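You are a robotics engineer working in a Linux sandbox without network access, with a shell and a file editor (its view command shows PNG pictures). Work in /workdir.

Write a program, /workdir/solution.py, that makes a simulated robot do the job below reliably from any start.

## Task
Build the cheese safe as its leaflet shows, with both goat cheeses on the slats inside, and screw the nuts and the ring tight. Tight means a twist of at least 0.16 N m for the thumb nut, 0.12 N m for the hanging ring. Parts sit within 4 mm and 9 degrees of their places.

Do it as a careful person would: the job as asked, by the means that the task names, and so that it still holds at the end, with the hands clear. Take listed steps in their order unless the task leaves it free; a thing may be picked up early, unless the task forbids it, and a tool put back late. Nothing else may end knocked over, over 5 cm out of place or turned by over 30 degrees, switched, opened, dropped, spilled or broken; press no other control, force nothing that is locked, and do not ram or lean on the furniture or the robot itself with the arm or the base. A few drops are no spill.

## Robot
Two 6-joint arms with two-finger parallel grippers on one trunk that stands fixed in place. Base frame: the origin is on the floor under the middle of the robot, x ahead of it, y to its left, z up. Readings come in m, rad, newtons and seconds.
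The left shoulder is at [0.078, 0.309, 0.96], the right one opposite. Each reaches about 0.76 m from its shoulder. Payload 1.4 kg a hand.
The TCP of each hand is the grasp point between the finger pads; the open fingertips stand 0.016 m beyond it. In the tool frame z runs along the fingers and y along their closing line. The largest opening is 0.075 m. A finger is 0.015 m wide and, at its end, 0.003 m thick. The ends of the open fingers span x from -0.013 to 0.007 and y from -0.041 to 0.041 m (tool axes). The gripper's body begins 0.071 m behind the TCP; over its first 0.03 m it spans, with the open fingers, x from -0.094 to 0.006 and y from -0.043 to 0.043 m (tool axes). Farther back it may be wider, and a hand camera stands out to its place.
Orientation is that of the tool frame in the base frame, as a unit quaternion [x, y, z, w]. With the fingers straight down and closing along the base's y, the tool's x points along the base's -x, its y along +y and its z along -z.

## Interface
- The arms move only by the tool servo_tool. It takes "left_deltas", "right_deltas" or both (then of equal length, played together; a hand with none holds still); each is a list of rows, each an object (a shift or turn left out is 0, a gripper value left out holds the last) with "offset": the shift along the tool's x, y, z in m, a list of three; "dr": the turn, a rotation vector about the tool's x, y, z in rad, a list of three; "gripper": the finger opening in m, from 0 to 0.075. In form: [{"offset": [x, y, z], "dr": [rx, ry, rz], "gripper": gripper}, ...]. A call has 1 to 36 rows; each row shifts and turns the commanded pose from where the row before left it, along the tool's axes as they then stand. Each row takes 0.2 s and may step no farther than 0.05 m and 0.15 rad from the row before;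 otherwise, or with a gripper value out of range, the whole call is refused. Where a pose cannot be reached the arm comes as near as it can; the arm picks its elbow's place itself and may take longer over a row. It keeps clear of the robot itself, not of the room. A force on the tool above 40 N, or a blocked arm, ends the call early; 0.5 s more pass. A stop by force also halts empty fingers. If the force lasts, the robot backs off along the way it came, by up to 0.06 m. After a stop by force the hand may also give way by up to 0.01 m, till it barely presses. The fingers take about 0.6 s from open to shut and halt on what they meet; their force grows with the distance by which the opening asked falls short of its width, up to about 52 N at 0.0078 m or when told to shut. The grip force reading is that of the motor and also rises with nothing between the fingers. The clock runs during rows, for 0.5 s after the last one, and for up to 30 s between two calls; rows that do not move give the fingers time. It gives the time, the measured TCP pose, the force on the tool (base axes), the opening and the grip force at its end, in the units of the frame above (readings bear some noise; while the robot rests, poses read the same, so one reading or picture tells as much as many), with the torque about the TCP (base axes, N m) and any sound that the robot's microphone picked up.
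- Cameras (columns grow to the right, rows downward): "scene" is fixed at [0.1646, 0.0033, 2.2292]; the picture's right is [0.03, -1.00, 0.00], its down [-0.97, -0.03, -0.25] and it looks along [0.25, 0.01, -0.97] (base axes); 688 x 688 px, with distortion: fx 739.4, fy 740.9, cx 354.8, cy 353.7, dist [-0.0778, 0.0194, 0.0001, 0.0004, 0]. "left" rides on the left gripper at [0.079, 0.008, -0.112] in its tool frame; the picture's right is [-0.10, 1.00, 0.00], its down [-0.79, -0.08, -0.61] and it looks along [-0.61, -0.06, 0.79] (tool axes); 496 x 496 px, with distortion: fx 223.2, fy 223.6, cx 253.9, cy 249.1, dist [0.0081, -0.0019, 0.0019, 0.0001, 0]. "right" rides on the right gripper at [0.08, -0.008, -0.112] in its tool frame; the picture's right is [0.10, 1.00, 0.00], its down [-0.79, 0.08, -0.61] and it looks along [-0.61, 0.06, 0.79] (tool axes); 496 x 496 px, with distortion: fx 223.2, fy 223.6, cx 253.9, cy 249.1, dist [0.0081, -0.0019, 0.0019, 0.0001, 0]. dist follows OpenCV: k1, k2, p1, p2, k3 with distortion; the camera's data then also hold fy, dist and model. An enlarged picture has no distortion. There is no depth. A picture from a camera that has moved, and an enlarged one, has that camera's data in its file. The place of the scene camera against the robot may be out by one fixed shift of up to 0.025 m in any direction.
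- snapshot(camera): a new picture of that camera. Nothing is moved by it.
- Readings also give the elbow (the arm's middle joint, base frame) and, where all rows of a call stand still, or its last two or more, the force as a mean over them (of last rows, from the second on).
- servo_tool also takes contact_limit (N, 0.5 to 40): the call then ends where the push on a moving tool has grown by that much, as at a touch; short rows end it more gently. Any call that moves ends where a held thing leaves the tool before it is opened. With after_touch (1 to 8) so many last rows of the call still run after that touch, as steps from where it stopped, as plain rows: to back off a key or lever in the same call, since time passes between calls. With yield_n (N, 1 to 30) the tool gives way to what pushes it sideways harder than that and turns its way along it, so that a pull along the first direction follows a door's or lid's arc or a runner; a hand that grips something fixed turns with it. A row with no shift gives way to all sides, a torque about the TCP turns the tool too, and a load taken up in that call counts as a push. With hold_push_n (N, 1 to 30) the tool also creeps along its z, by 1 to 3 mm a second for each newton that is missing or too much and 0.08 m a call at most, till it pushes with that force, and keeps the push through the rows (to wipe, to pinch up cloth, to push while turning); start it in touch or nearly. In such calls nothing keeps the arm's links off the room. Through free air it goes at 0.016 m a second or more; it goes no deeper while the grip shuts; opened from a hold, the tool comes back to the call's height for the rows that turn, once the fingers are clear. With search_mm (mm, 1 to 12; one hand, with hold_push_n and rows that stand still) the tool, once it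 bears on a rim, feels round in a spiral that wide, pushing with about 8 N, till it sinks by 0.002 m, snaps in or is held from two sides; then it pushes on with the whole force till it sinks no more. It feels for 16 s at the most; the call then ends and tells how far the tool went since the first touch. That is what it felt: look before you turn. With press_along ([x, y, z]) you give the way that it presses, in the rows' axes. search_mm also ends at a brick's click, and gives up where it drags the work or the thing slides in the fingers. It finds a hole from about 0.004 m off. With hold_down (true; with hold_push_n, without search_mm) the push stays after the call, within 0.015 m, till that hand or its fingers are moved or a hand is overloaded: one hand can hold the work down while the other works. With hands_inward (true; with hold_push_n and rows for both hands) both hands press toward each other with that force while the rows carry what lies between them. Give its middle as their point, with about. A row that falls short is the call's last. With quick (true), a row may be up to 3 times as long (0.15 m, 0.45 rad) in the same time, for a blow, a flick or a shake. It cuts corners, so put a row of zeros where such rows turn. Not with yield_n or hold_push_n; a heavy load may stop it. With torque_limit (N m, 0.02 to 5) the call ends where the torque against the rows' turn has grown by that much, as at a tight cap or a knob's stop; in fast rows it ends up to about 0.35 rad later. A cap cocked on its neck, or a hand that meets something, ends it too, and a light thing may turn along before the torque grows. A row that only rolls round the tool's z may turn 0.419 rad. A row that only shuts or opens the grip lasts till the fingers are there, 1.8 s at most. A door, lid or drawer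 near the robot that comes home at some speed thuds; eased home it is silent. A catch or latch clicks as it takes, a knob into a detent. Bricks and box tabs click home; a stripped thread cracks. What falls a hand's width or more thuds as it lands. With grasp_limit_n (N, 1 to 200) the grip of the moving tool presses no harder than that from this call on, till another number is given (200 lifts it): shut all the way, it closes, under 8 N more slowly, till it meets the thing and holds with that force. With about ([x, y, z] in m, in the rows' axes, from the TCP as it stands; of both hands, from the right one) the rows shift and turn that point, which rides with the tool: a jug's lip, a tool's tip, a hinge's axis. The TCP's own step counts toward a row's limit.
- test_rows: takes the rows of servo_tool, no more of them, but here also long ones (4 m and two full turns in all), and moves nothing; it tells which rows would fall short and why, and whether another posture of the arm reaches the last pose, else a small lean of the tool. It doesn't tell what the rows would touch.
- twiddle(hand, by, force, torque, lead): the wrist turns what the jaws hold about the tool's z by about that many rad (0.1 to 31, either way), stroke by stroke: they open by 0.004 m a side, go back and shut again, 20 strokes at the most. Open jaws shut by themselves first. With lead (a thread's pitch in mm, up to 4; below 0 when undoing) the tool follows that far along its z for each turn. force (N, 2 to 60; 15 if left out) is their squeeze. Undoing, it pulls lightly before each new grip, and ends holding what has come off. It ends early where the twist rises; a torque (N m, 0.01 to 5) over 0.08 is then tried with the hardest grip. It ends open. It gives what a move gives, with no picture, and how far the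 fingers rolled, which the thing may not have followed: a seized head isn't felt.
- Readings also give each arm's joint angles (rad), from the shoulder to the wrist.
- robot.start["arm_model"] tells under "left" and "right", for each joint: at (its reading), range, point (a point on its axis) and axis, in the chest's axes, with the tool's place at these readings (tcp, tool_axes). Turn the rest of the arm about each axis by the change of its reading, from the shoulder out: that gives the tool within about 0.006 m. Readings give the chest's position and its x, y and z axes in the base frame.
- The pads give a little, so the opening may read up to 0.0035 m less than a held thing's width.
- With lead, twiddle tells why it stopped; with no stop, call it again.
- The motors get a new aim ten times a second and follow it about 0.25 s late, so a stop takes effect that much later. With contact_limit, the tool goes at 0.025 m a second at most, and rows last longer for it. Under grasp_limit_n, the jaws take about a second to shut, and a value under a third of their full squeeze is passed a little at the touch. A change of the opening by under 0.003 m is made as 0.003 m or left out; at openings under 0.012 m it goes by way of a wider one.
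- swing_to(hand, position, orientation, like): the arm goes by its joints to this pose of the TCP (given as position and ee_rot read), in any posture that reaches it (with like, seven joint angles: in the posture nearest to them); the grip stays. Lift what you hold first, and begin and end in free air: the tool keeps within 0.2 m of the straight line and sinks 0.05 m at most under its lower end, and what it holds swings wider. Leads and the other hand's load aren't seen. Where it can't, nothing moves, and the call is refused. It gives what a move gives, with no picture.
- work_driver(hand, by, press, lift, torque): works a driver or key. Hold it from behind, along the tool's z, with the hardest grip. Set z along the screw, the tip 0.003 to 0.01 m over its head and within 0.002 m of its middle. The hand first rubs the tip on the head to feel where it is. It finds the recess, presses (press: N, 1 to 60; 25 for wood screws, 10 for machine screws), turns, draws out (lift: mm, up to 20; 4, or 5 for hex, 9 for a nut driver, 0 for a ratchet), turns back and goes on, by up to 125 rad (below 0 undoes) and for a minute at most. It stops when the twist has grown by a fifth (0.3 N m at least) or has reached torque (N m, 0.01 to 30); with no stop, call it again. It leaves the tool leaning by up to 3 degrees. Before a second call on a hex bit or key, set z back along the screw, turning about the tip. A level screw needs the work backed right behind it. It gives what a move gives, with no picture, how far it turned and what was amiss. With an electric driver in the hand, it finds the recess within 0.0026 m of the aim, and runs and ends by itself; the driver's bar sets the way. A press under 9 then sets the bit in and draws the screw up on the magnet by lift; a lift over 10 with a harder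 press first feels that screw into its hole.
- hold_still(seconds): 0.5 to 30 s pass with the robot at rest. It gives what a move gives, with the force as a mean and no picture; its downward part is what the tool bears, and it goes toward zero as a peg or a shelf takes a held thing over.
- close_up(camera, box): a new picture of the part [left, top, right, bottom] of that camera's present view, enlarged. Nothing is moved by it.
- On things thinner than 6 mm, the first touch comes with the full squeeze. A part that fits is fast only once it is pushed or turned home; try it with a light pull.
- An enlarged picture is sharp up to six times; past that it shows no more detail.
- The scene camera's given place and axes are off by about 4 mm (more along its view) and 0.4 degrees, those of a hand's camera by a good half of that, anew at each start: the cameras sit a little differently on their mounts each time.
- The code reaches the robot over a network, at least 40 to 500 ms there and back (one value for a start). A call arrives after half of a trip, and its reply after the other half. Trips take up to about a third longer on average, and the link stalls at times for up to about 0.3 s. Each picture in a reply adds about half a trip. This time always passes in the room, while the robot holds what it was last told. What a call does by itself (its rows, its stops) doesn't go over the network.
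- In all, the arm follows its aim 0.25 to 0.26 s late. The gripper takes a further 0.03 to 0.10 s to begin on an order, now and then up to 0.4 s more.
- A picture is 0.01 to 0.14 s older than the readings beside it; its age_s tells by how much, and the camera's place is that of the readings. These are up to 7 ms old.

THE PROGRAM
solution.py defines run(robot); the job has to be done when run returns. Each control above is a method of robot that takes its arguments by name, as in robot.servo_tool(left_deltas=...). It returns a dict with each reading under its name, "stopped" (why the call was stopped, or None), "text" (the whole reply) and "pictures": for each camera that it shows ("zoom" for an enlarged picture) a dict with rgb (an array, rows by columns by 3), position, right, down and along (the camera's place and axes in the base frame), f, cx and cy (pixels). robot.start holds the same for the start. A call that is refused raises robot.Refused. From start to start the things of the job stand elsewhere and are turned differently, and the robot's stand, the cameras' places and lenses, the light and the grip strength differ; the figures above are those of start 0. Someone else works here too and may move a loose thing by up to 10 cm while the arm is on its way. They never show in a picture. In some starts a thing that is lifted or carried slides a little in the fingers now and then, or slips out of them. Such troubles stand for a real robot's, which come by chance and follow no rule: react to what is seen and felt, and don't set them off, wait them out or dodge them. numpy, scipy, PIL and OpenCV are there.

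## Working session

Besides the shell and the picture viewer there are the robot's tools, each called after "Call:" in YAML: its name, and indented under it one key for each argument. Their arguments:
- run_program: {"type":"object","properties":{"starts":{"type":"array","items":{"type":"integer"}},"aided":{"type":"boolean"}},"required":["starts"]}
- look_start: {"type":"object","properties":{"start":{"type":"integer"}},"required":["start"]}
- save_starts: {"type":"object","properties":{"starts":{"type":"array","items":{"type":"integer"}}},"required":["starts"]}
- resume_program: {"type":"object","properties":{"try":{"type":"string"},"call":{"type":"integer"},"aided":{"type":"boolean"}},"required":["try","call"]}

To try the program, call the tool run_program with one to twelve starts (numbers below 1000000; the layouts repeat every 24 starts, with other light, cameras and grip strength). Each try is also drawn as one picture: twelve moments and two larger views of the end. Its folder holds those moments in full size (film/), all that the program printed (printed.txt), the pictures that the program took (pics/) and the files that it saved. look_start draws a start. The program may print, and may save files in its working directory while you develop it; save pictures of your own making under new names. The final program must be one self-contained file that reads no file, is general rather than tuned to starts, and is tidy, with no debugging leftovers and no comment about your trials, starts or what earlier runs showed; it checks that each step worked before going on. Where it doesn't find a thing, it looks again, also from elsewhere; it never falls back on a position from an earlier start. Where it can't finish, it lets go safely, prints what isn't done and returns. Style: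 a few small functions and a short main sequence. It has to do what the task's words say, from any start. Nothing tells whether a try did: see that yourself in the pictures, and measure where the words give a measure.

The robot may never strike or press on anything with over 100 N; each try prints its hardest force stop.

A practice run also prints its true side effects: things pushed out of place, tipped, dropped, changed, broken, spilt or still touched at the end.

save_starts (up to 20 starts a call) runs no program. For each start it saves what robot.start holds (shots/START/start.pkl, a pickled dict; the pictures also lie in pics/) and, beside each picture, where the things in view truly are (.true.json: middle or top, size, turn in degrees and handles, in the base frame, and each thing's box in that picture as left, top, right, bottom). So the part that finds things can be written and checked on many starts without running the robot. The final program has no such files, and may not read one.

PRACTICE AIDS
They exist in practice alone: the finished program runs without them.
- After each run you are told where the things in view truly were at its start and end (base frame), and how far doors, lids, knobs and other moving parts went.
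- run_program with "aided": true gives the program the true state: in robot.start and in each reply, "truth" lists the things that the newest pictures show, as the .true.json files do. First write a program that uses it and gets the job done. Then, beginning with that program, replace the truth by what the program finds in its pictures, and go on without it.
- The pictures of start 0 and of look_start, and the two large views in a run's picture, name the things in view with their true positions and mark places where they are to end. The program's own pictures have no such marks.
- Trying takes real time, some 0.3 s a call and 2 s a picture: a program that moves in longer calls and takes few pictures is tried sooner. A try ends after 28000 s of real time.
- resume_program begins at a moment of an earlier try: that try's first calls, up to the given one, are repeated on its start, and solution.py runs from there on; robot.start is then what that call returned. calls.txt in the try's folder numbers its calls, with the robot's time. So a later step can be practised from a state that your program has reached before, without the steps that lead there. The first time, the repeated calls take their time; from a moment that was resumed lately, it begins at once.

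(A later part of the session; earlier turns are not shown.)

Call:
run_program:
  starts: [24,31,33,47]

```text
start 24: the program ran to its end; ended at 328 s after 146 calls; force stops 0; side effects: none; picture: runs/023_start24/film.png
truly, at the start (base frame, m): grooved post middle [0.51, -0.37, 0.79], turned -33.0 degrees; gauze panel middle [0.67, -0.245, 0.793], turned 0.0 degrees; oak slat middle [0.539, 0.501, 0.746], turned 73.0 degrees; grooved post middle [0.504, -0.221, 0.79], turned 21.0 degrees; gauze panel middle [0.67, -0.295, 0.793], turned 0.0 degrees; oak slat middle [0.429, 0.35, 0.746], turned -65.0 degrees; grooved post middle [0.792, -0.421, 0.79], turned -42.0 degrees; gauze panel middle [0.67, -0.345, 0.793], turned 0.0 degrees; oak slat middle [0.46, 0.291, 0.746], turned -92.0 degrees; grooved post middle [0.525, -0.469, 0.79], turned -130.0 degrees; gauze panel middle [0.67, -0.395, 0.793], turned 0.0 degrees; oak slat middle [0.452, 0.261, 0.746], turned -89.0 degrees; small goat cheese middle [0.45, 0.192, 0.757], turned -99.0 degrees; small goat cheese middle [0.459, -0.006, 0.757], turned 61.0 degrees; cheese safe roof middle [0.695, 0.301, 0.758], turned 111.0 degrees; thumb nut middle [0.518, 0.098, 0.747], turned -15.0 degrees
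truly, at the end (base frame, m): grooved post middle [0.51, -0.37, 0.79], turned -33.0 degrees; gauze panel middle [0.67, -0.245, 0.793], turned 0.0 degrees; oak slat middle [0.539, 0.501, 0.746], turned 73.0 degrees; grooved post middle [0.504, -0.221, 0.79], turned 21.0 degrees; gauze panel middle [0.67, -0.295, 0.793], turned 0.0 degrees; oak slat middle [0.429, 0.35, 0.746], turned -65.0 degrees; grooved post middle [0.543, 0.18, 0.79], turned -29.0 degrees; gauze panel middle [0.67, -0.345, 0.793], turned 0.0 degrees; oak slat middle [0.46, 0.291, 0.746], turned -92.0 degrees; grooved post middle [0.525, -0.469, 0.79], turned -130.0 degrees; gauze panel middle [0.67, -0.395, 0.793], turned 0.0 degrees; oak slat middle [0.452, 0.261, 0.746], turned -89.0 degrees; small goat cheese middle [0.45, 0.192, 0.757], turned -99.0 degrees; small goat cheese middle [0.484, -0.535, 0.757], turned 167.0 degrees; cheese safe roof middle [0.695, 0.301, 0.758], turned 111.0 degrees; thumb nut middle [0.518, 0.098, 0.747], turned -15.0 degrees
107 t242 r168 trouble Failed('the post is not seen in the hand')
112 t256 r182 trouble Failed('the post is not seen in the hand')
144 t314 r234 end DONE

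start 31: the program ran to its end; ended at 321 s after 138 calls; force stops 0; side effects: none; picture: runs/023_start31/film.png
truly, at the start (base frame, m): grooved post middle [0.434, -0.206, 0.79], turned 81.0 degrees; gauze panel middle [0.62, -0.345, 0.793], turned 0.0 degrees; oak slat middle [0.432, 0.048, 0.746], turned 111.0 degrees; grooved post middle [0.4, -0.268, 0.79], turned 101.0 degrees; gauze panel middle [0.62, -0.395, 0.793], turned 0.0 degrees; oak slat middle [0.483, 0.361, 0.746], turned 91.0 degrees; grooved post middle [0.374, -0.521, 0.79], turned -94.0 degrees; gauze panel middle [0.62, -0.445, 0.793], turned 0.0 degrees; oak slat middle [0.561, 0.163, 0.746], turned 19.0 degrees; grooved post middle [0.693, -0.555, 0.79], turned 158.0 degrees; gauze panel middle [0.62, -0.495, 0.793], turned 0.0 degrees; oak slat middle [0.425, 0.173, 0.746], turned -109.0 degrees; small goat cheese middle [0.4, 0.261, 0.757], turned -49.0 degrees; small goat cheese middle [0.41, -0.047, 0.757], turned -177.0 degrees; cheese safe roof middle [0.741, 0.18, 0.758], turned -82.0 degrees; thumb nut middle [0.347, -0.05, 0.747], turned 133.0 degrees
truly, at the end (base frame, m): grooved post middle [0.393, -0.463, 0.79], turned 0.0 degrees; gauze panel middle [0.62, -0.345, 0.793], turned 0.0 degrees; oak slat middle [0.432, 0.048, 0.746], turned 111.0 degrees; grooved post middle [0.434, -0.54, 0.79], turned 60.0 degrees; gauze panel middle [0.62, -0.395, 0.793], turned 0.0 degrees; oak slat middle [0.483, 0.361, 0.746], turned 91.0 degrees; grooved post middle [0.374, -0.521, 0.79], turned -94.0 degrees; gauze panel middle [0.62, -0.445, 0.793], turned 0.0 degrees; oak slat middle [0.561, 0.163, 0.746], turned 19.0 degrees; grooved post middle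 [0.521, 0.135, 0.79], turned -121.0 degrees; gauze panel middle [0.62, -0.495, 0.793], turned 0.0 degrees; oak slat middle [0.425, 0.173, 0.746], turned -109.0 degrees; small goat cheese middle [0.4, 0.261, 0.757], turned -49.0 degrees; small goat cheese middle [0.432, -0.4, 0.757], turned -9.0 degrees; cheese safe roof middle [0.741, 0.18, 0.758], turned -82.0 degrees; thumb nut middle [0.381, 0.116, 0.747], turned 145.0 degrees
136 t308 r209 end DONE

start 33: the program ran to its end; ended at 498 s after 309 calls; force stops 0; side effects: none; picture: runs/023_start33/film.png
truly, at the start (base frame, m): grooved post middle [0.5, -0.369, 0.79], turned 24.0 degrees; gauze panel middle [0.62, -0.295, 0.793], turned 0.0 degrees; oak slat middle [0.515, 0.329, 0.746], turned -82.0 degrees; grooved post middle [0.454, -0.436, 0.79], turned 146.0 degrees; gauze panel middle [0.62, -0.345, 0.793], turned 0.0 degrees; oak slat middle [0.451, 0.24, 0.746], turned -101.0 degrees; grooved post middle [0.494, 0.035, 0.79], turned 174.0 degrees; gauze panel middle [0.62, -0.395, 0.793], turned 0.0 degrees; oak slat middle [0.419, 0.395, 0.746], turned -114.0 degrees; grooved post middle [0.501, -0.523, 0.79], turned -98.0 degrees; gauze panel middle [0.62, -0.445, 0.793], turned 0.0 degrees; oak slat middle [0.445, 0.195, 0.746], turned -91.0 degrees; small goat cheese middle [0.486, 0.12, 0.757], turned 158.0 degrees; small goat cheese middle [0.527, -0.246, 0.757], turned 179.0 degrees; cheese safe roof middle [0.651, 0.176, 0.758], turned 176.0 degrees; thumb nut middle [0.368, -0.229, 0.747], turned -116.0 degrees
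truly, at the end (base frame, m): grooved post middle [0.5, -0.369, 0.79], turned 24.0 degrees; gauze panel middle [0.62, -0.295, 0.793], turned 0.0 degrees; oak slat middle [0.515, 0.329, 0.746], turned -82.0 degrees; grooved post middle [0.454, -0.436, 0.79], turned 146.0 degrees; gauze panel middle [0.62, -0.345, 0.793], turned 0.0 degrees; oak slat middle [0.451, 0.24, 0.746], turned -101.0 degrees; grooved post middle [0.383, 0.328, 0.79], turned -151.0 degrees; gauze panel middle [0.62, -0.395, 0.793], turned 0.0 degrees; oak slat middle [0.419, 0.395, 0.746], turned -114.0 degrees; grooved post middle [0.501, -0.523, 0.79], turned -98.0 degrees; gauze panel middle [0.62, -0.445, 0.793], turned 0.0 degrees; oak slat middle [0.402, -0.55, 0.746], turned -88.0 degrees; small goat cheese middle [0.426, 0.504, 0.757], turned 51.0 degrees; small goat cheese middle [0.527, -0.246, 0.757], turned 179.0 degrees; cheese safe roof middle [0.651, 0.176, 0.758], turned 176.0 degrees; thumb nut middle [0.368, -0.229, 0.747], turned -116.0 degrees
82 t170 r131 trouble Failed('no way to get at a nut')
109 t192 r163 trouble Failed('no way to get at a nut')
130 t192 r186 trouble Failed('no way to get at a nut')
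309 t486 r381 end DONE

start 47: the program ran to its end; ended at 182 s after 98 calls; force stops 0; side effects: none; picture: runs/023_start47/film.png
truly, at the start (base frame, m): grooved post middle [0.538, -0.658, 0.79], turned -108.0 degrees; gauze panel middle [0.47, -0.395, 0.793], turned 0.0 degrees; oak slat middle [0.233, 0.267, 0.746], turned 31.0 degrees; grooved post middle [0.283, -0.341, 0.79], turned 95.0 degrees; gauze panel middle [0.47, -0.445, 0.793], turned 0.0 degrees; oak slat middle [0.252, 0.13, 0.746], turned -97.0 degrees; grooved post middle [0.255, -0.249, 0.79], turned -176.0 degrees; gauze panel middle [0.47, -0.495, 0.793], turned 0.0 degrees; oak slat middle [0.28, -0.073, 0.746], turned -101.0 degrees; grooved post middle [0.253, -0.398, 0.79], turned 52.0 degrees; gauze panel middle [0.47, -0.545, 0.793], turned 0.0 degrees; oak slat middle [0.309, 0.038, 0.746], turned 12.0 degrees; small goat cheese middle [0.351, 0.253, 0.757], turned -84.0 degrees; small goat cheese middle [0.573, -0.143, 0.757], turned -96.0 degrees; cheese safe roof middle [0.485, 0.064, 0.758], turned -107.0 degrees; thumb nut middle [0.172, -0.053, 0.747], turned 49.0 degrees
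truly, at the end (base frame, m): grooved post middle [0.538, -0.658, 0.79], turned -108.0 degrees; gauze panel middle [0.47, -0.395, 0.793], turned 0.0 degrees; oak slat middle [0.233, 0.267, 0.746], turned 31.0 degrees; grooved post middle [0.283, -0.341, 0.79], turned 95.0 degrees; gauze panel middle [0.47, -0.445, 0.793], turned 0.0 degrees; oak slat middle [0.252, 0.13, 0.746], turned -97.0 degrees; grooved post middle [0.255, -0.249, 0.79], turned -176.0 degrees; gauze panel middle [0.47, -0.495, 0.793], turned 0.0 degrees; oak slat middle [0.28, -0.056, 0.746], turned -87.0 degrees; grooved post middle [0.253, -0.398, 0.79], turned 52.0 degrees; gauze panel middle [0.47, -0.545, 0.793], turned 0.0 degrees; oak slat middle [0.53, 0.377, 0.746], turned 90.0 degrees; small goat cheese middle [0.351, 0.253, 0.757], turned -84.0 degrees; small goat cheese middle [0.573, -0.143, 0.757], turned -96.0 degrees; cheese safe roof middle [0.485, 0.064, 0.758], turned -107.0 degrees; thumb nut middle [0.172, -0.053, 0.747], turned 49.0 degrees
98 t166 r159 end DONE
```

```bash
cd /workdir; ls; ls src; wc -l src/*; cat build.sh
```

```text
__pycache__
build.sh
dbg.sh
dev.py
devhead.py
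e1.py
e2.py
e3.py
e4.py
e5.py
e6.py
ed.py
explib.py
kin.py
m1.py
m2.py
m3.py
m4.py
m5.py
m6.py
mk.sh
mont.py
pics
runs
rv.py
shots
solution.py
src
start0
tmp
tools.py
tw.sh
xlib.py
a_geom.py
b_shapes.py
c_vision.py
d_arm.py
e_find.py
f_ways.py
g_grips.py
h_cell.py
i_survey.py
j_carry.py
k_base.py
l_screw.py
m_fetch.py
y_job.py
z_main.py
   205 src/a_geom.py
   271 src/b_shapes.py
   310 src/c_vision.py
   135 src/d_arm.py
   158 src/e_find.py
   113 src/f_ways.py
   172 src/g_grips.py
   183 src/h_cell.py
   108 src/i_survey.py
   216 src/j_carry.py
    92 src/k_base.py
   149 src/l_screw.py
   105 src/m_fetch.py
   117 src/y_job.py
    12 src/z_main.py
  2346 total
#!/bin/bash
# build.sh devmain.py  -> development solution.py
cd /workdir; cat src/[a-y]_*.py devhead.py "$@" > solution.py; python3 -m py_compile solution.py && echo built
```

```bash
cd /workdir; for s in 24 31 33 47; do echo "== $s"; grep -n -i -E "surveyed|trouble|rake|fetch" runs/023_start$s/log.txt | cut -c1-400 | head -20; done
```

```text
== 24
58:37 t91 r74 step surveyed []
170:107 t242 r168 trouble Failed('the post is not seen in the hand')
190:112 t256 r182 trouble Failed('the post is not seen in the hand')
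250:144 t314 r234 step fetch_awkward ['slat']
== 31
58:37 t92 r77 step surveyed []
213:136 t308 r208 step fetch_awkward ['slat']
214:136 t308 r209 step fetch_awkward ['slat']
== 33
61:39 t87 r73 step surveyed []
118:82 t170 r131 trouble Failed('no way to get at a nut')
152:109 t192 r163 trouble Failed('no way to get at a nut')
174:130 t192 r186 trouble Failed('no way to get at a nut')
340:259 t415 r320 step fetch_awkward ['slat']
404:309 t486 r380 step fetch_awkward ['slat']
405:309 t486 r381 step fetch_awkward ['slat']
== 47
80:48 t102 r92 step surveyed []
148:98 t166 r158 step fetch_awkward ['slat']
149:98 t166 r159 step fetch_awkward ['slat']
```

```bash
cd /workdir; cat src/a_geom.py src/b_shapes.py
```

```text
"""Builds the cheese safe: slats, cheeses, posts, panels, roof, thumb nuts and hanging ring.

Every part has a small solid model. The models are fitted to the edges in the pictures, which gives
the true places of the parts and of the hands; grasps and ways are checked against the same models.
Lengths are in m, angles in rad, poses are 4 x 4 matrices in the robot's base frame.
"""
import contextlib
import functools
import itertools
from types import SimpleNamespace

import cv2
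import numpy as np
from scipy.linalg import block_diag
from scipy.ndimage import distance_transform_edt
from scipy.sparse.csgraph import dijkstra
from scipy.spatial import ConvexHull, cKDTree
from scipy.spatial.transform import Rotation

MM, DEG = 1e-3, np.pi / 180
EX, EY, EZ = np.eye(3)
TABLE_Z = 0.74
RANDOM = np.random.default_rng(1)


class Failed(Exception):
    """A step did not work."""


# ---------------------------------------------------------------- poses

def vec(*values):
    return np.array(values, float)


def unit(v):
    return v / np.maximum(np.linalg.norm(v, axis=-1, keepdims=True), 1e-12)


def wrap(angle, period=2 * np.pi):
    return (angle + period / 2) % period - period / 2


def rotation(v):
    return cv2.Rodrigues(np.array(v, float))[0]


def rotvec(R):
    return cv2.Rodrigues(np.array(R, float))[0].ravel()


def pose(p=(0, 0, 0), R=None):
    T = np.eye(4)
    T[:3, 3] = p
    if R is not None:
        T[:3, :3] = R
    return T


def turn(v, about=(0, 0, 0)):
    R = rotation(v)
    return pose(about - R @ about, R)


def flat(x, y, yaw=0.0, z=TABLE_Z):
    return pose((x, y, z), rotation(yaw * EZ))


def inverse(T):
    return np.linalg.inv(T)


def carry(T, points):
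    return np.asarray(points) @ T[:3, :3].T + T[:3, 3]


def shifted(T, shift):
    moved = np.array(T)
    moved[..., :3, 3] += shift
    return moved


def yaw_of(T):
    return np.arctan2(T[1, 0] - T[0, 1], T[0, 0] + T[1, 1])


def tilt_of(T):
    return np.arccos(np.clip(T[2, 2], -1, 1))


def difference(A, B):
    """Shift and turn from pose A to pose B, in A's axes."""
    D = inverse(A) @ B
    return np.r_[D[:3, 3], rotvec(D[:3, :3])]


def nudged(T, step):
    return T @ pose(step[:3], rotation(step[3:]))


def between(A, B, share):
    return nudged(A, share * difference(A, B))


def spread(shift_mm, turn_deg):
    return np.r_[np.ones(3) * shift_mm * MM, np.ones(3) * turn_deg * DEG]


def adjoint(T):
    """Takes a small shift and turn in T's axes to the same motion about the base frame's origin."""
    A = np.zeros((6, 6))
    A[:3, :3] = A[3:, 3:] = T[:3, :3]
    A[:3, 3:] = np.cross(T[:3, 3], T[:3, :3].T).T
    return A


# ---------------------------------------------------------------- what is known, and how well

class Frame:
    """A pose that may ride on another one. Its gain takes its entries in the filter to its own motion."""
    index, gain = None, np.eye(6)

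    def __init__(self, local, parent=None):
        self.local, self.parent = local, parent

    @property
    def T(self):
        return self.parent.T @ self.local if self.parent else self.local

    @property
    def p(self):
        return self.T[:3, 3]

    def nudge(self, step):
        self.local = nudged(self.local, step)


class Belief:
    """A Kalman filter over the cameras' mounts, the arms' errors and the places of all parts."""

    def __init__(self):
        self.frames, self.P = [], np.zeros((0, 0))

    def add(self, frame, doubt):
        frame.index = len(self.P) + np.arange(len(doubt))
        self.frames.append(frame)
        self.P = block_diag(self.P, np.diag(doubt ** 2))
        return frame

    def slope(self, frame):
        """How a frame moves with each entry of the filter."""
        S = np.zeros((6, len(self.P)))
        while frame:
            if frame.index is not None:
                S[:, frame.index] = adjoint(frame.T) @ frame.gain
            frame = frame.parent
        return S

    def nudge(self, step):
        for frame in self.frames:
            frame.nudge(step[frame.index])

    def loosen(self, frame, doubt, axes=np.eye(3)):
        """Adds doubt about a frame, given along the axes named."""
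        M = block_diag(*[frame.T[:3, :3].T @ axes] * 2) * doubt
        self.P[np.ix_(frame.index, frame.index)] += M @ M.T

    def fade(self, index, keep, doubt):
        self.P[index] *= np.reshape(keep, (-1, 1))
        self.P[:, index] *= keep
        self.P[index, index] += (1 - np.square(keep)) * doubt ** 2

    def put(self, frame, T, parent, doubt, axes=np.eye(3)):
        """Sets a frame anew and forgets what was known of it."""
        frame.local, frame.parent = inverse(parent.T) @ T if parent else T, parent
        self.fade(frame.index, 0.0, 0.0)
        self.loosen(frame, doubt, axes)

    def attach(self, frame, parent):
        """Lets a frame ride on another one from now on, and keeps what is known of it."""
        F, T = np.eye(len(self.P)), frame.T
        F[frame.index] = adjoint(inverse(T)) @ (self.slope(frame) - self.slope(parent))
        frame.local, frame.parent = inverse(parent.T) @ T if parent else T, parent
        self.P = F @ self.P @ F.T

    def relabel(self, frame, twist):
        """Turns a frame's axes; the thing itself stays as it is."""
        F = np.eye(len(self.P))
        F[np.ix_(frame.index, frame.index)] = adjoint(inverse(twist))
        frame.local, self.P = frame.local @ twist, F @ self.P @ F.T

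    def doubt(self, frame, other, at):
        """The doubt about one frame against another, in the axes of the pose at."""
        S = adjoint(inverse(at)) @ (self.slope(frame) - self.slope(other))
        return np.sqrt(np.abs(np.diag(S @ self.P @ S.T)))

    def state(self):
        return self.P.copy(), [dict(vars(frame)) for frame in self.frames]

    def restore(self, state):
        self.P = state[0].copy()
        for frame, values in zip(self.frames, state[1]):
            vars(frame).update(values)


# ---------------------------------------------------------------- shapes of the parts

TABLE, BLUE, WOOD, BRASS, CREAM, DARK, PAPER, OTHER = range(8)
SIGNS = (-1, 1)
CORNERS = [vec(x, y, 0) for x, y in ((1, 1), (-1, 1), (-1, -1), (1, -1))]
NOTCHES = vec(-1.5, -0.5, 0.5, 1.5) * 33.4 * MM


class Shape:
    """Convex solids (given in mm), and marks on the edges and outlines that a camera can find."""

    def __init__(self):
        self.blocks, self.drums, self.marks = [], [], []

    def hull(self, corners, colour):
        planes = ConvexHull(np.array(corners) * MM).equations * (1, 1, 1, -1)
        self.blocks.append((np.array(corners) * MM, np.unique(planes.round(6), axis=0), colour))

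    def box(self, low, high, colour, edges=True):
        low, high = np.minimum(low, high), np.maximum(low, high)
        planes = np.c_[np.r_[np.eye(3), -np.eye(3)], np.r_[high, -low] * MM]
        self.blocks.append((np.array(list(itertools.product(*zip(low, high)))) * MM, planes, colour))
        if edges:
            (x0, y0, z0), (x1, y1, z1) = low, high
            self.prism([(x0, y0), (x1, y0), (x1, y1), (x0, y1)], z0, z1)

    def prism(self, outline, z0, z1):
        for a, b in zip(outline, outline[1:] + outline[:1]):
            self.line((*a, z0), (*b, z0))
            self.line((*a, z1), (*b, z1))
            self.line((*a, z0), (*a, z1))

    def line(self, a, b, radius=0.0):
        a, b = vec(*a), vec(*b)
        length = np.linalg.norm(b - a)
        count = int(round(np.sqrt(length) * 1.3)) if length > 4.5 else 0
        for share in (np.arange(count) + 0.75) / (count + 0.5):
            self.mark(a + share * (b - a), unit(b - a), radius)

    def circle(self, middle, size, radius=0.0, axes=(EX, EY)):
        for angle in np.linspace(0, 2 * np.pi, 8 * int(np.ceil(np.sqrt(size) * 0.9)), endpoint=False):
            c, s = np.cos(angle), np.sin(angle)
            self.mark(middle + size * (c * axes[0] + s * axes[1]), c * axes[1] - s * axes[0], radius)

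    def mark(self, point, direction, radius):
        """A point on an edge, or with a radius on the axis of a round bar, whose two outlines count."""
        self.marks += [np.r_[point * MM, direction, side * radius * MM] for side in (SIGNS if radius else (0,))]

    def drum(self, x, y, radius, z0, z1, colour, rims=True):
        self.drums.append((vec(x, y, radius, z0, z1) * MM, colour))
        self.line((x, y, z0), (x, y, z1), radius)
        for z in (z0, z1) if rims else ():
            self.circle(vec(x, y, z), radius)

    def done(self, spacing=6 * MM):
        self.marks = np.array(self.marks).reshape(-1, 7)
        skins = [block_skin(corners, planes, spacing) for corners, planes, _ in self.blocks]
        self.skin = np.vstack(skins + [drum_skin(size, spacing) for size, _ in self.drums])
        self.low, self.high = self.skin.min(0), self.skin.max(0)
        self.middle, self.reach = (self.low + self.high) / 2, np.linalg.norm(self.high - self.low) / 2
        self.corners = self.skin[ConvexHull(self.skin).vertices]
        return self

    def distance(self, points):
        """About how far each point lies outside the shape; never too much."""
        gaps = [(planes[:, :3] @ points.T - planes[:, 3:]).max(0) for _, planes, _ in self.blocks]
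        for (x, y, radius, z0, z1), _ in self.drums:
            beyond = np.abs(points[:, 2] - (z0 + z1) / 2) - (z1 - z0) / 2
            gaps.append(np.maximum(np.hypot(points[:, 0] - x, points[:, 1] - y) - radius, beyond))
        return np.min(gaps, 0)

    def cast(self, origin, rays):
        """How far each ray runs till it meets the shape, and the colour there."""
        depth, colours = np.full(len(rays), np.inf), np.full(len(rays), OTHER)
        spans = [(block_span(planes, origin, rays), colour) for _, planes, colour in self.blocks]
        spans += [(drum_span(size, origin, rays), colour) for size, colour in self.drums]
        for (enter, leave), colour in spans:
            hit = (enter < leave) & (enter > 0) & (enter < depth)
            depth[hit], colours[hit] = enter[hit], colour
        return depth, colours


def steps(low, high, spacing):
    return np.linspace(low, high, int(np.ceil(np.linalg.norm(high - low) / spacing)) + 1)


def block_skin(corners, planes, spacing):
    grid = np.stack(np.meshgrid(*map(steps, corners.min(0), corners.max(0), [spacing] * 3)), -1).reshape(-1, 3)
    depth = (planes[:, 3] - grid @ planes[:, :3].T).min(1)
    return np.r_[corners, grid[(depth > -1e-5) & (depth < 0.55 * spacing)]]


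def drum_skin(size, spacing):
    x, y, radius, z0, z1 = size
    rings = [(radius, z) for z in steps(z0, z1, spacing)] + [(r, z1) for r in steps(0, radius, spacing)]
    return np.array([(x + r * np.cos(a), y + r * np.sin(a), z) for r, z in rings for a in steps(0, 2 * np.pi, spacing / max(r, spacing))])


def block_span(planes, origin, rays):
    slope = planes[:, :3] @ rays.T
    run = (planes[:, 3] - planes[:, :3] @ origin)[:, None] / np.where(slope == 0, 1e-12, slope)
    return np.where(slope < 0, run, -np.inf).max(0), np.where(slope >= 0, run, np.inf).min(0)


def drum_span(size, origin, rays):
    x, y, radius, z0, z1 = size
    off = origin[:2] - (x, y)
    a, b = np.maximum((rays[:, :2] ** 2).sum(1), 1e-12), rays[:, :2] @ off
    half = np.sqrt(np.maximum(b * b - a * (off @ off - radius ** 2), 0))
    caps = (vec(z0, z1) - origin[2])[:, None] / np.where(rays[:, 2] == 0, 1e-12, rays[:, 2])
    return np.maximum((-b - half) / a, caps.min(0)), np.minimum((-b + half) / a, caps.max(0))


def base_shape():
    s = Shape()
    s.box((-98.1, -98.1, 5.4), (98.1, 98.1, 19.4), WOOD)
    for x, y, _ in CORNERS:
        s.box((x * 70, y * 70, 0), (x * 86, y * 86, 5.4), OTHER, edges=False)
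        s.drum(x * 78.1, y * 78.1, 2.9, 20, 138, OTHER, rims=False)
        s.circle(vec(x * 78.1, y * 78.1, 139.8), 1.9)
        s.box((x * 92, y * 70, 20), (x * 95, y * 95, 29.7), OTHER, edges=False)
        s.box((x * 70, y * 92, 20), (x * 95, y * 95, 29.7), OTHER, edges=False)
        s.prism([(x * a, y * b) for a, b in ((95, 95), (70, 95), (70, 92), (92, 92), (92, 70), (95, 70))], 20, 29.7)
    ends = [-64] + [y / MM + side * 7.15 for y in NOTCHES for side in SIGNS] + [64]
    for side in SIGNS:
        s.box((side * 37.8, -64, 19.7), (side * 46.4, 64, 26.3), WOOD)
        for y0, y1 in zip(ends[::2], ends[1::2]):
            s.box((side * 37.8, y0, 26.3), (side * 46.4, y1, 29.6), WOOD)
    return s.done()


def post_shape():
    s = Shape()
    s.box((-13, -13, 0), (13, 13, 100), BLUE, edges=False)
    s.box((7, -4, -0.05), (13.05, 4, 100.05), WOOD, edges=False)
    s.box((-4, 7, -0.05), (4, 13.05, 100.05), WOOD, edges=False)
    s.box((-4, -4, -0.05), (4, 4, 100.05), OTHER, edges=False)
    s.prism([(-13, -13), (13, -13), (13, -4), (7, -4), (7, 4), (13, 4), (13, 13), (4, 13), (4, 7), (-4, 7), (-4, 13), (-13, 13)], 0, 100)
    s.prism([(-4, -4), (4, -4), (4, 4), (-4, 4)], 0, 100)
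    return s.done()


def panel_shape(places=((0, 0),)):
    s = Shape()
    for (y, z), side in itertools.product(places, SIGNS):
        s.box((side * 53.3, y - 3, z), (side * 69.5, y + 3, z + 99), WOOD, edges=False)
        s.box((-53.3, y - 3, z + 49.5 + side * 37.1), (53.3, y + 3, z + 49.5 + side * 49.5), WOOD, edges=False)
        for face in (y - 3, y + 3):
            s.line((side * 53.3, face, z + 12.4), (side * 53.3, face, z + 86.6))
            s.line((-53.3, face, z + 49.5 + side * 37.1), (53.3, face, z + 49.5 + side * 37.1))
    for y, z in places:
        s.box((-53.3, y - 0.3, z + 12.4), (53.3, y + 0.3, z + 86.6), OTHER, edges=False)
        s.prism([(-69.5, y - 3), (69.5, y - 3), (69.5, y + 3), (-69.5, y + 3)], z, z + 99)
    return s


def roof_shape():
    s = Shape()
    s.box((-98.2, -98.2, 0), (98.2, 98.2, 11.9), BLUE)
    s.drum(0, 0, 18.1, 12, 28.8, BLUE, rims=False)
    s.circle(vec(0, 0, 28.8), 17.6)
    s.drum(0, 0, 2.9, 29, 36.5, OTHER, rims=False)
    for corner in CORNERS:
        for z in (0, 11.9):
            s.circle(corner * 78.1 + z * EZ, 3.8)
    return s.done()


def ring_shape():
    s = Shape()
    s.drum(0, 0, 13, 0, 9.5, DARK)
    s.hull([(r * np.cos(a), r * np.sin(a), z) for r, z in ((13, 9.5), (6, 14.6)) for a in np.arange(8) * np.pi / 4], DARK)
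    s.circle(vec(0, 0, 30.1), 14.7, 3.05, (EX, EZ))
    for angle in np.arange(16) * np.pi / 8:
        middle = vec(14.7 * np.cos(angle), 0, 30.1 + 14.7 * np.sin(angle))
        s.box(middle - 2.4, middle + 2.4, DARK, edges=False)
    return s.done()


def slat_shape():
    s = Shape()
    s.box((-58, -6, 0), (58, 6, 12), WOOD)
    return s.done()


def cheese_shape():
    s = Shape()
    s.drum(0, 0, 28.2, 6, 26, CREAM, rims=False)
    s.drums.append((vec(0, 0, 27.2, 0, 31.4) * MM, CREAM))
    s.circle(vec(0, 0, 31.4), 27.2)
    s.circle(vec(0, 0, 2.5), 27.3)
    return s.done()


def peg_shape():
    """The room that a post takes however it is turned."""
    s = Shape()
    s.drum(0, 0, 18, 0, 100, BLUE)
    return s.done()


def nut_shape():
    s = Shape()
    s.drum(0, 0, 12.05, 4.2, 13, BRASS, rims=False)
    s.drum(0, 0, 8, 0, 4.2, BRASS, rims=False)
    s.circle(vec(0, 0, 4.2), 12.05)
    s.circle(vec(0, 0, 13.4), 11.7)
    s.circle(vec(0, 0, 13.8), 3.05)
    return s.done()


def rack_shape(s):
    s.box((-49, -97, 0), (49, 97, 4), WOOD, edges=False)
    ends = [-97] + [y + side * 4 for y, _ in RACK_SLOTS for side in SIGNS] + [97]
    for side, (y0, y1) in itertools.product(SIGNS, zip(ends[::2], ends[1::2])):
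        s.box((side * 33, y0, 4), (side * 49, y1, 18), WOOD, edges=False)
    return s


def leaflet_shape():
    s = Shape()
    s.hull([(x + back, y, z) for x, z in ((-77, 0), (78, 268)) for y in (-215, 215) for back in (0, 12)], PAPER)
    s.box((-70, -215, 0), (90, 215, 1), OTHER, edges=False)
    for side in SIGNS:
        s.line((-77, side * 215, 0), (78, side * 215, 268))
    s.line((-77, -215, 0), (-77, 215, 0))
    return s.done(15 * MM)


def block_shape(low, high, spacing=20 * MM):
    s = Shape()
    s.box(low, high, OTHER, edges=False)
    return s.done(spacing)


@functools.cache
def hand_shape(gap_mm):
    """The gripper in its tool frame, with its camera."""
    s = Shape()
    for side in SIGNS:
        finger = ((7, 0, 16), (-7, 0, 16), (7, 3, 16), (-7, 3, 16), (7, 0, -66), (-82, 0, -66), (7, 28, -66), (-82, 28, -66))
        s.hull([(x, side * (gap_mm / 2 + y), z) for x, y, z in finger], DARK)
    s.box((-94, -50, -98), (8, 50, -66), DARK, edges=False)
    s.drum(-44, 0, 36, -200, -98, DARK, rims=False)
    housing = [vec(80, y, -112) + up * vec(0.79, 0, 0.61) + ahead * vec(-0.61, 0, 0.79)
               for y in (-22, 22) for up in (-21, 21) for ahead in (-25, 1)]
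    s.hull(housing, DARK)
    s.hull([(x, y, z) for y in (-15, 15) for x, z in ((-15, -150), (-15, -125), (66, -126), (85, -150))], DARK)
    return s.done(12 * MM)


RACK_SLOTS = [(y, 4) for y in (-75, -25, 25, 75)]
SHAPES = dict(base=base_shape(), post=post_shape(), panel=panel_shape().done(), roof=roof_shape(), ring=ring_shape(), slat=slat_shape(),
              cheese=cheese_shape(), nut=nut_shape(), peg=peg_shape(), leaflet=leaflet_shape(), rack=rack_shape(panel_shape(RACK_SLOTS)).done())
EMPTY_RACK = rack_shape(Shape()).done()
LINKS = [block_shape((-45, -50, -50), (45, 50, 310)), block_shape((-95, -50, -45), (45, 50, 280)), block_shape((-42, -42, -35), (42, 42, 110))]
CHEST = block_shape((-120, -425, 840), (152, 425, 905))
WHOLE_SAFE = block_shape((-98, -98, 0), (98, 98, 146), 8 * MM)
KEPT_FREE = block_shape((-230, -140, 0), (230, 140, 1), 8 * MM)
FLOOR = block_shape((-1000, -2000, -5), (-18, 2000, 0.1), 1.0)


class Body(Frame):
    """A part, or a piece of the robot, at its present place."""

    def __init__(self, kind, T, parent=None, shape=None):
        super().__init__(T, parent)
        self.kind, self.shape, self.seat = kind, shape or SHAPES[kind], None
        self.merit, self.grooves, self.turns, self.tight = 2.0, np.zeros(4), 0.0, False
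```

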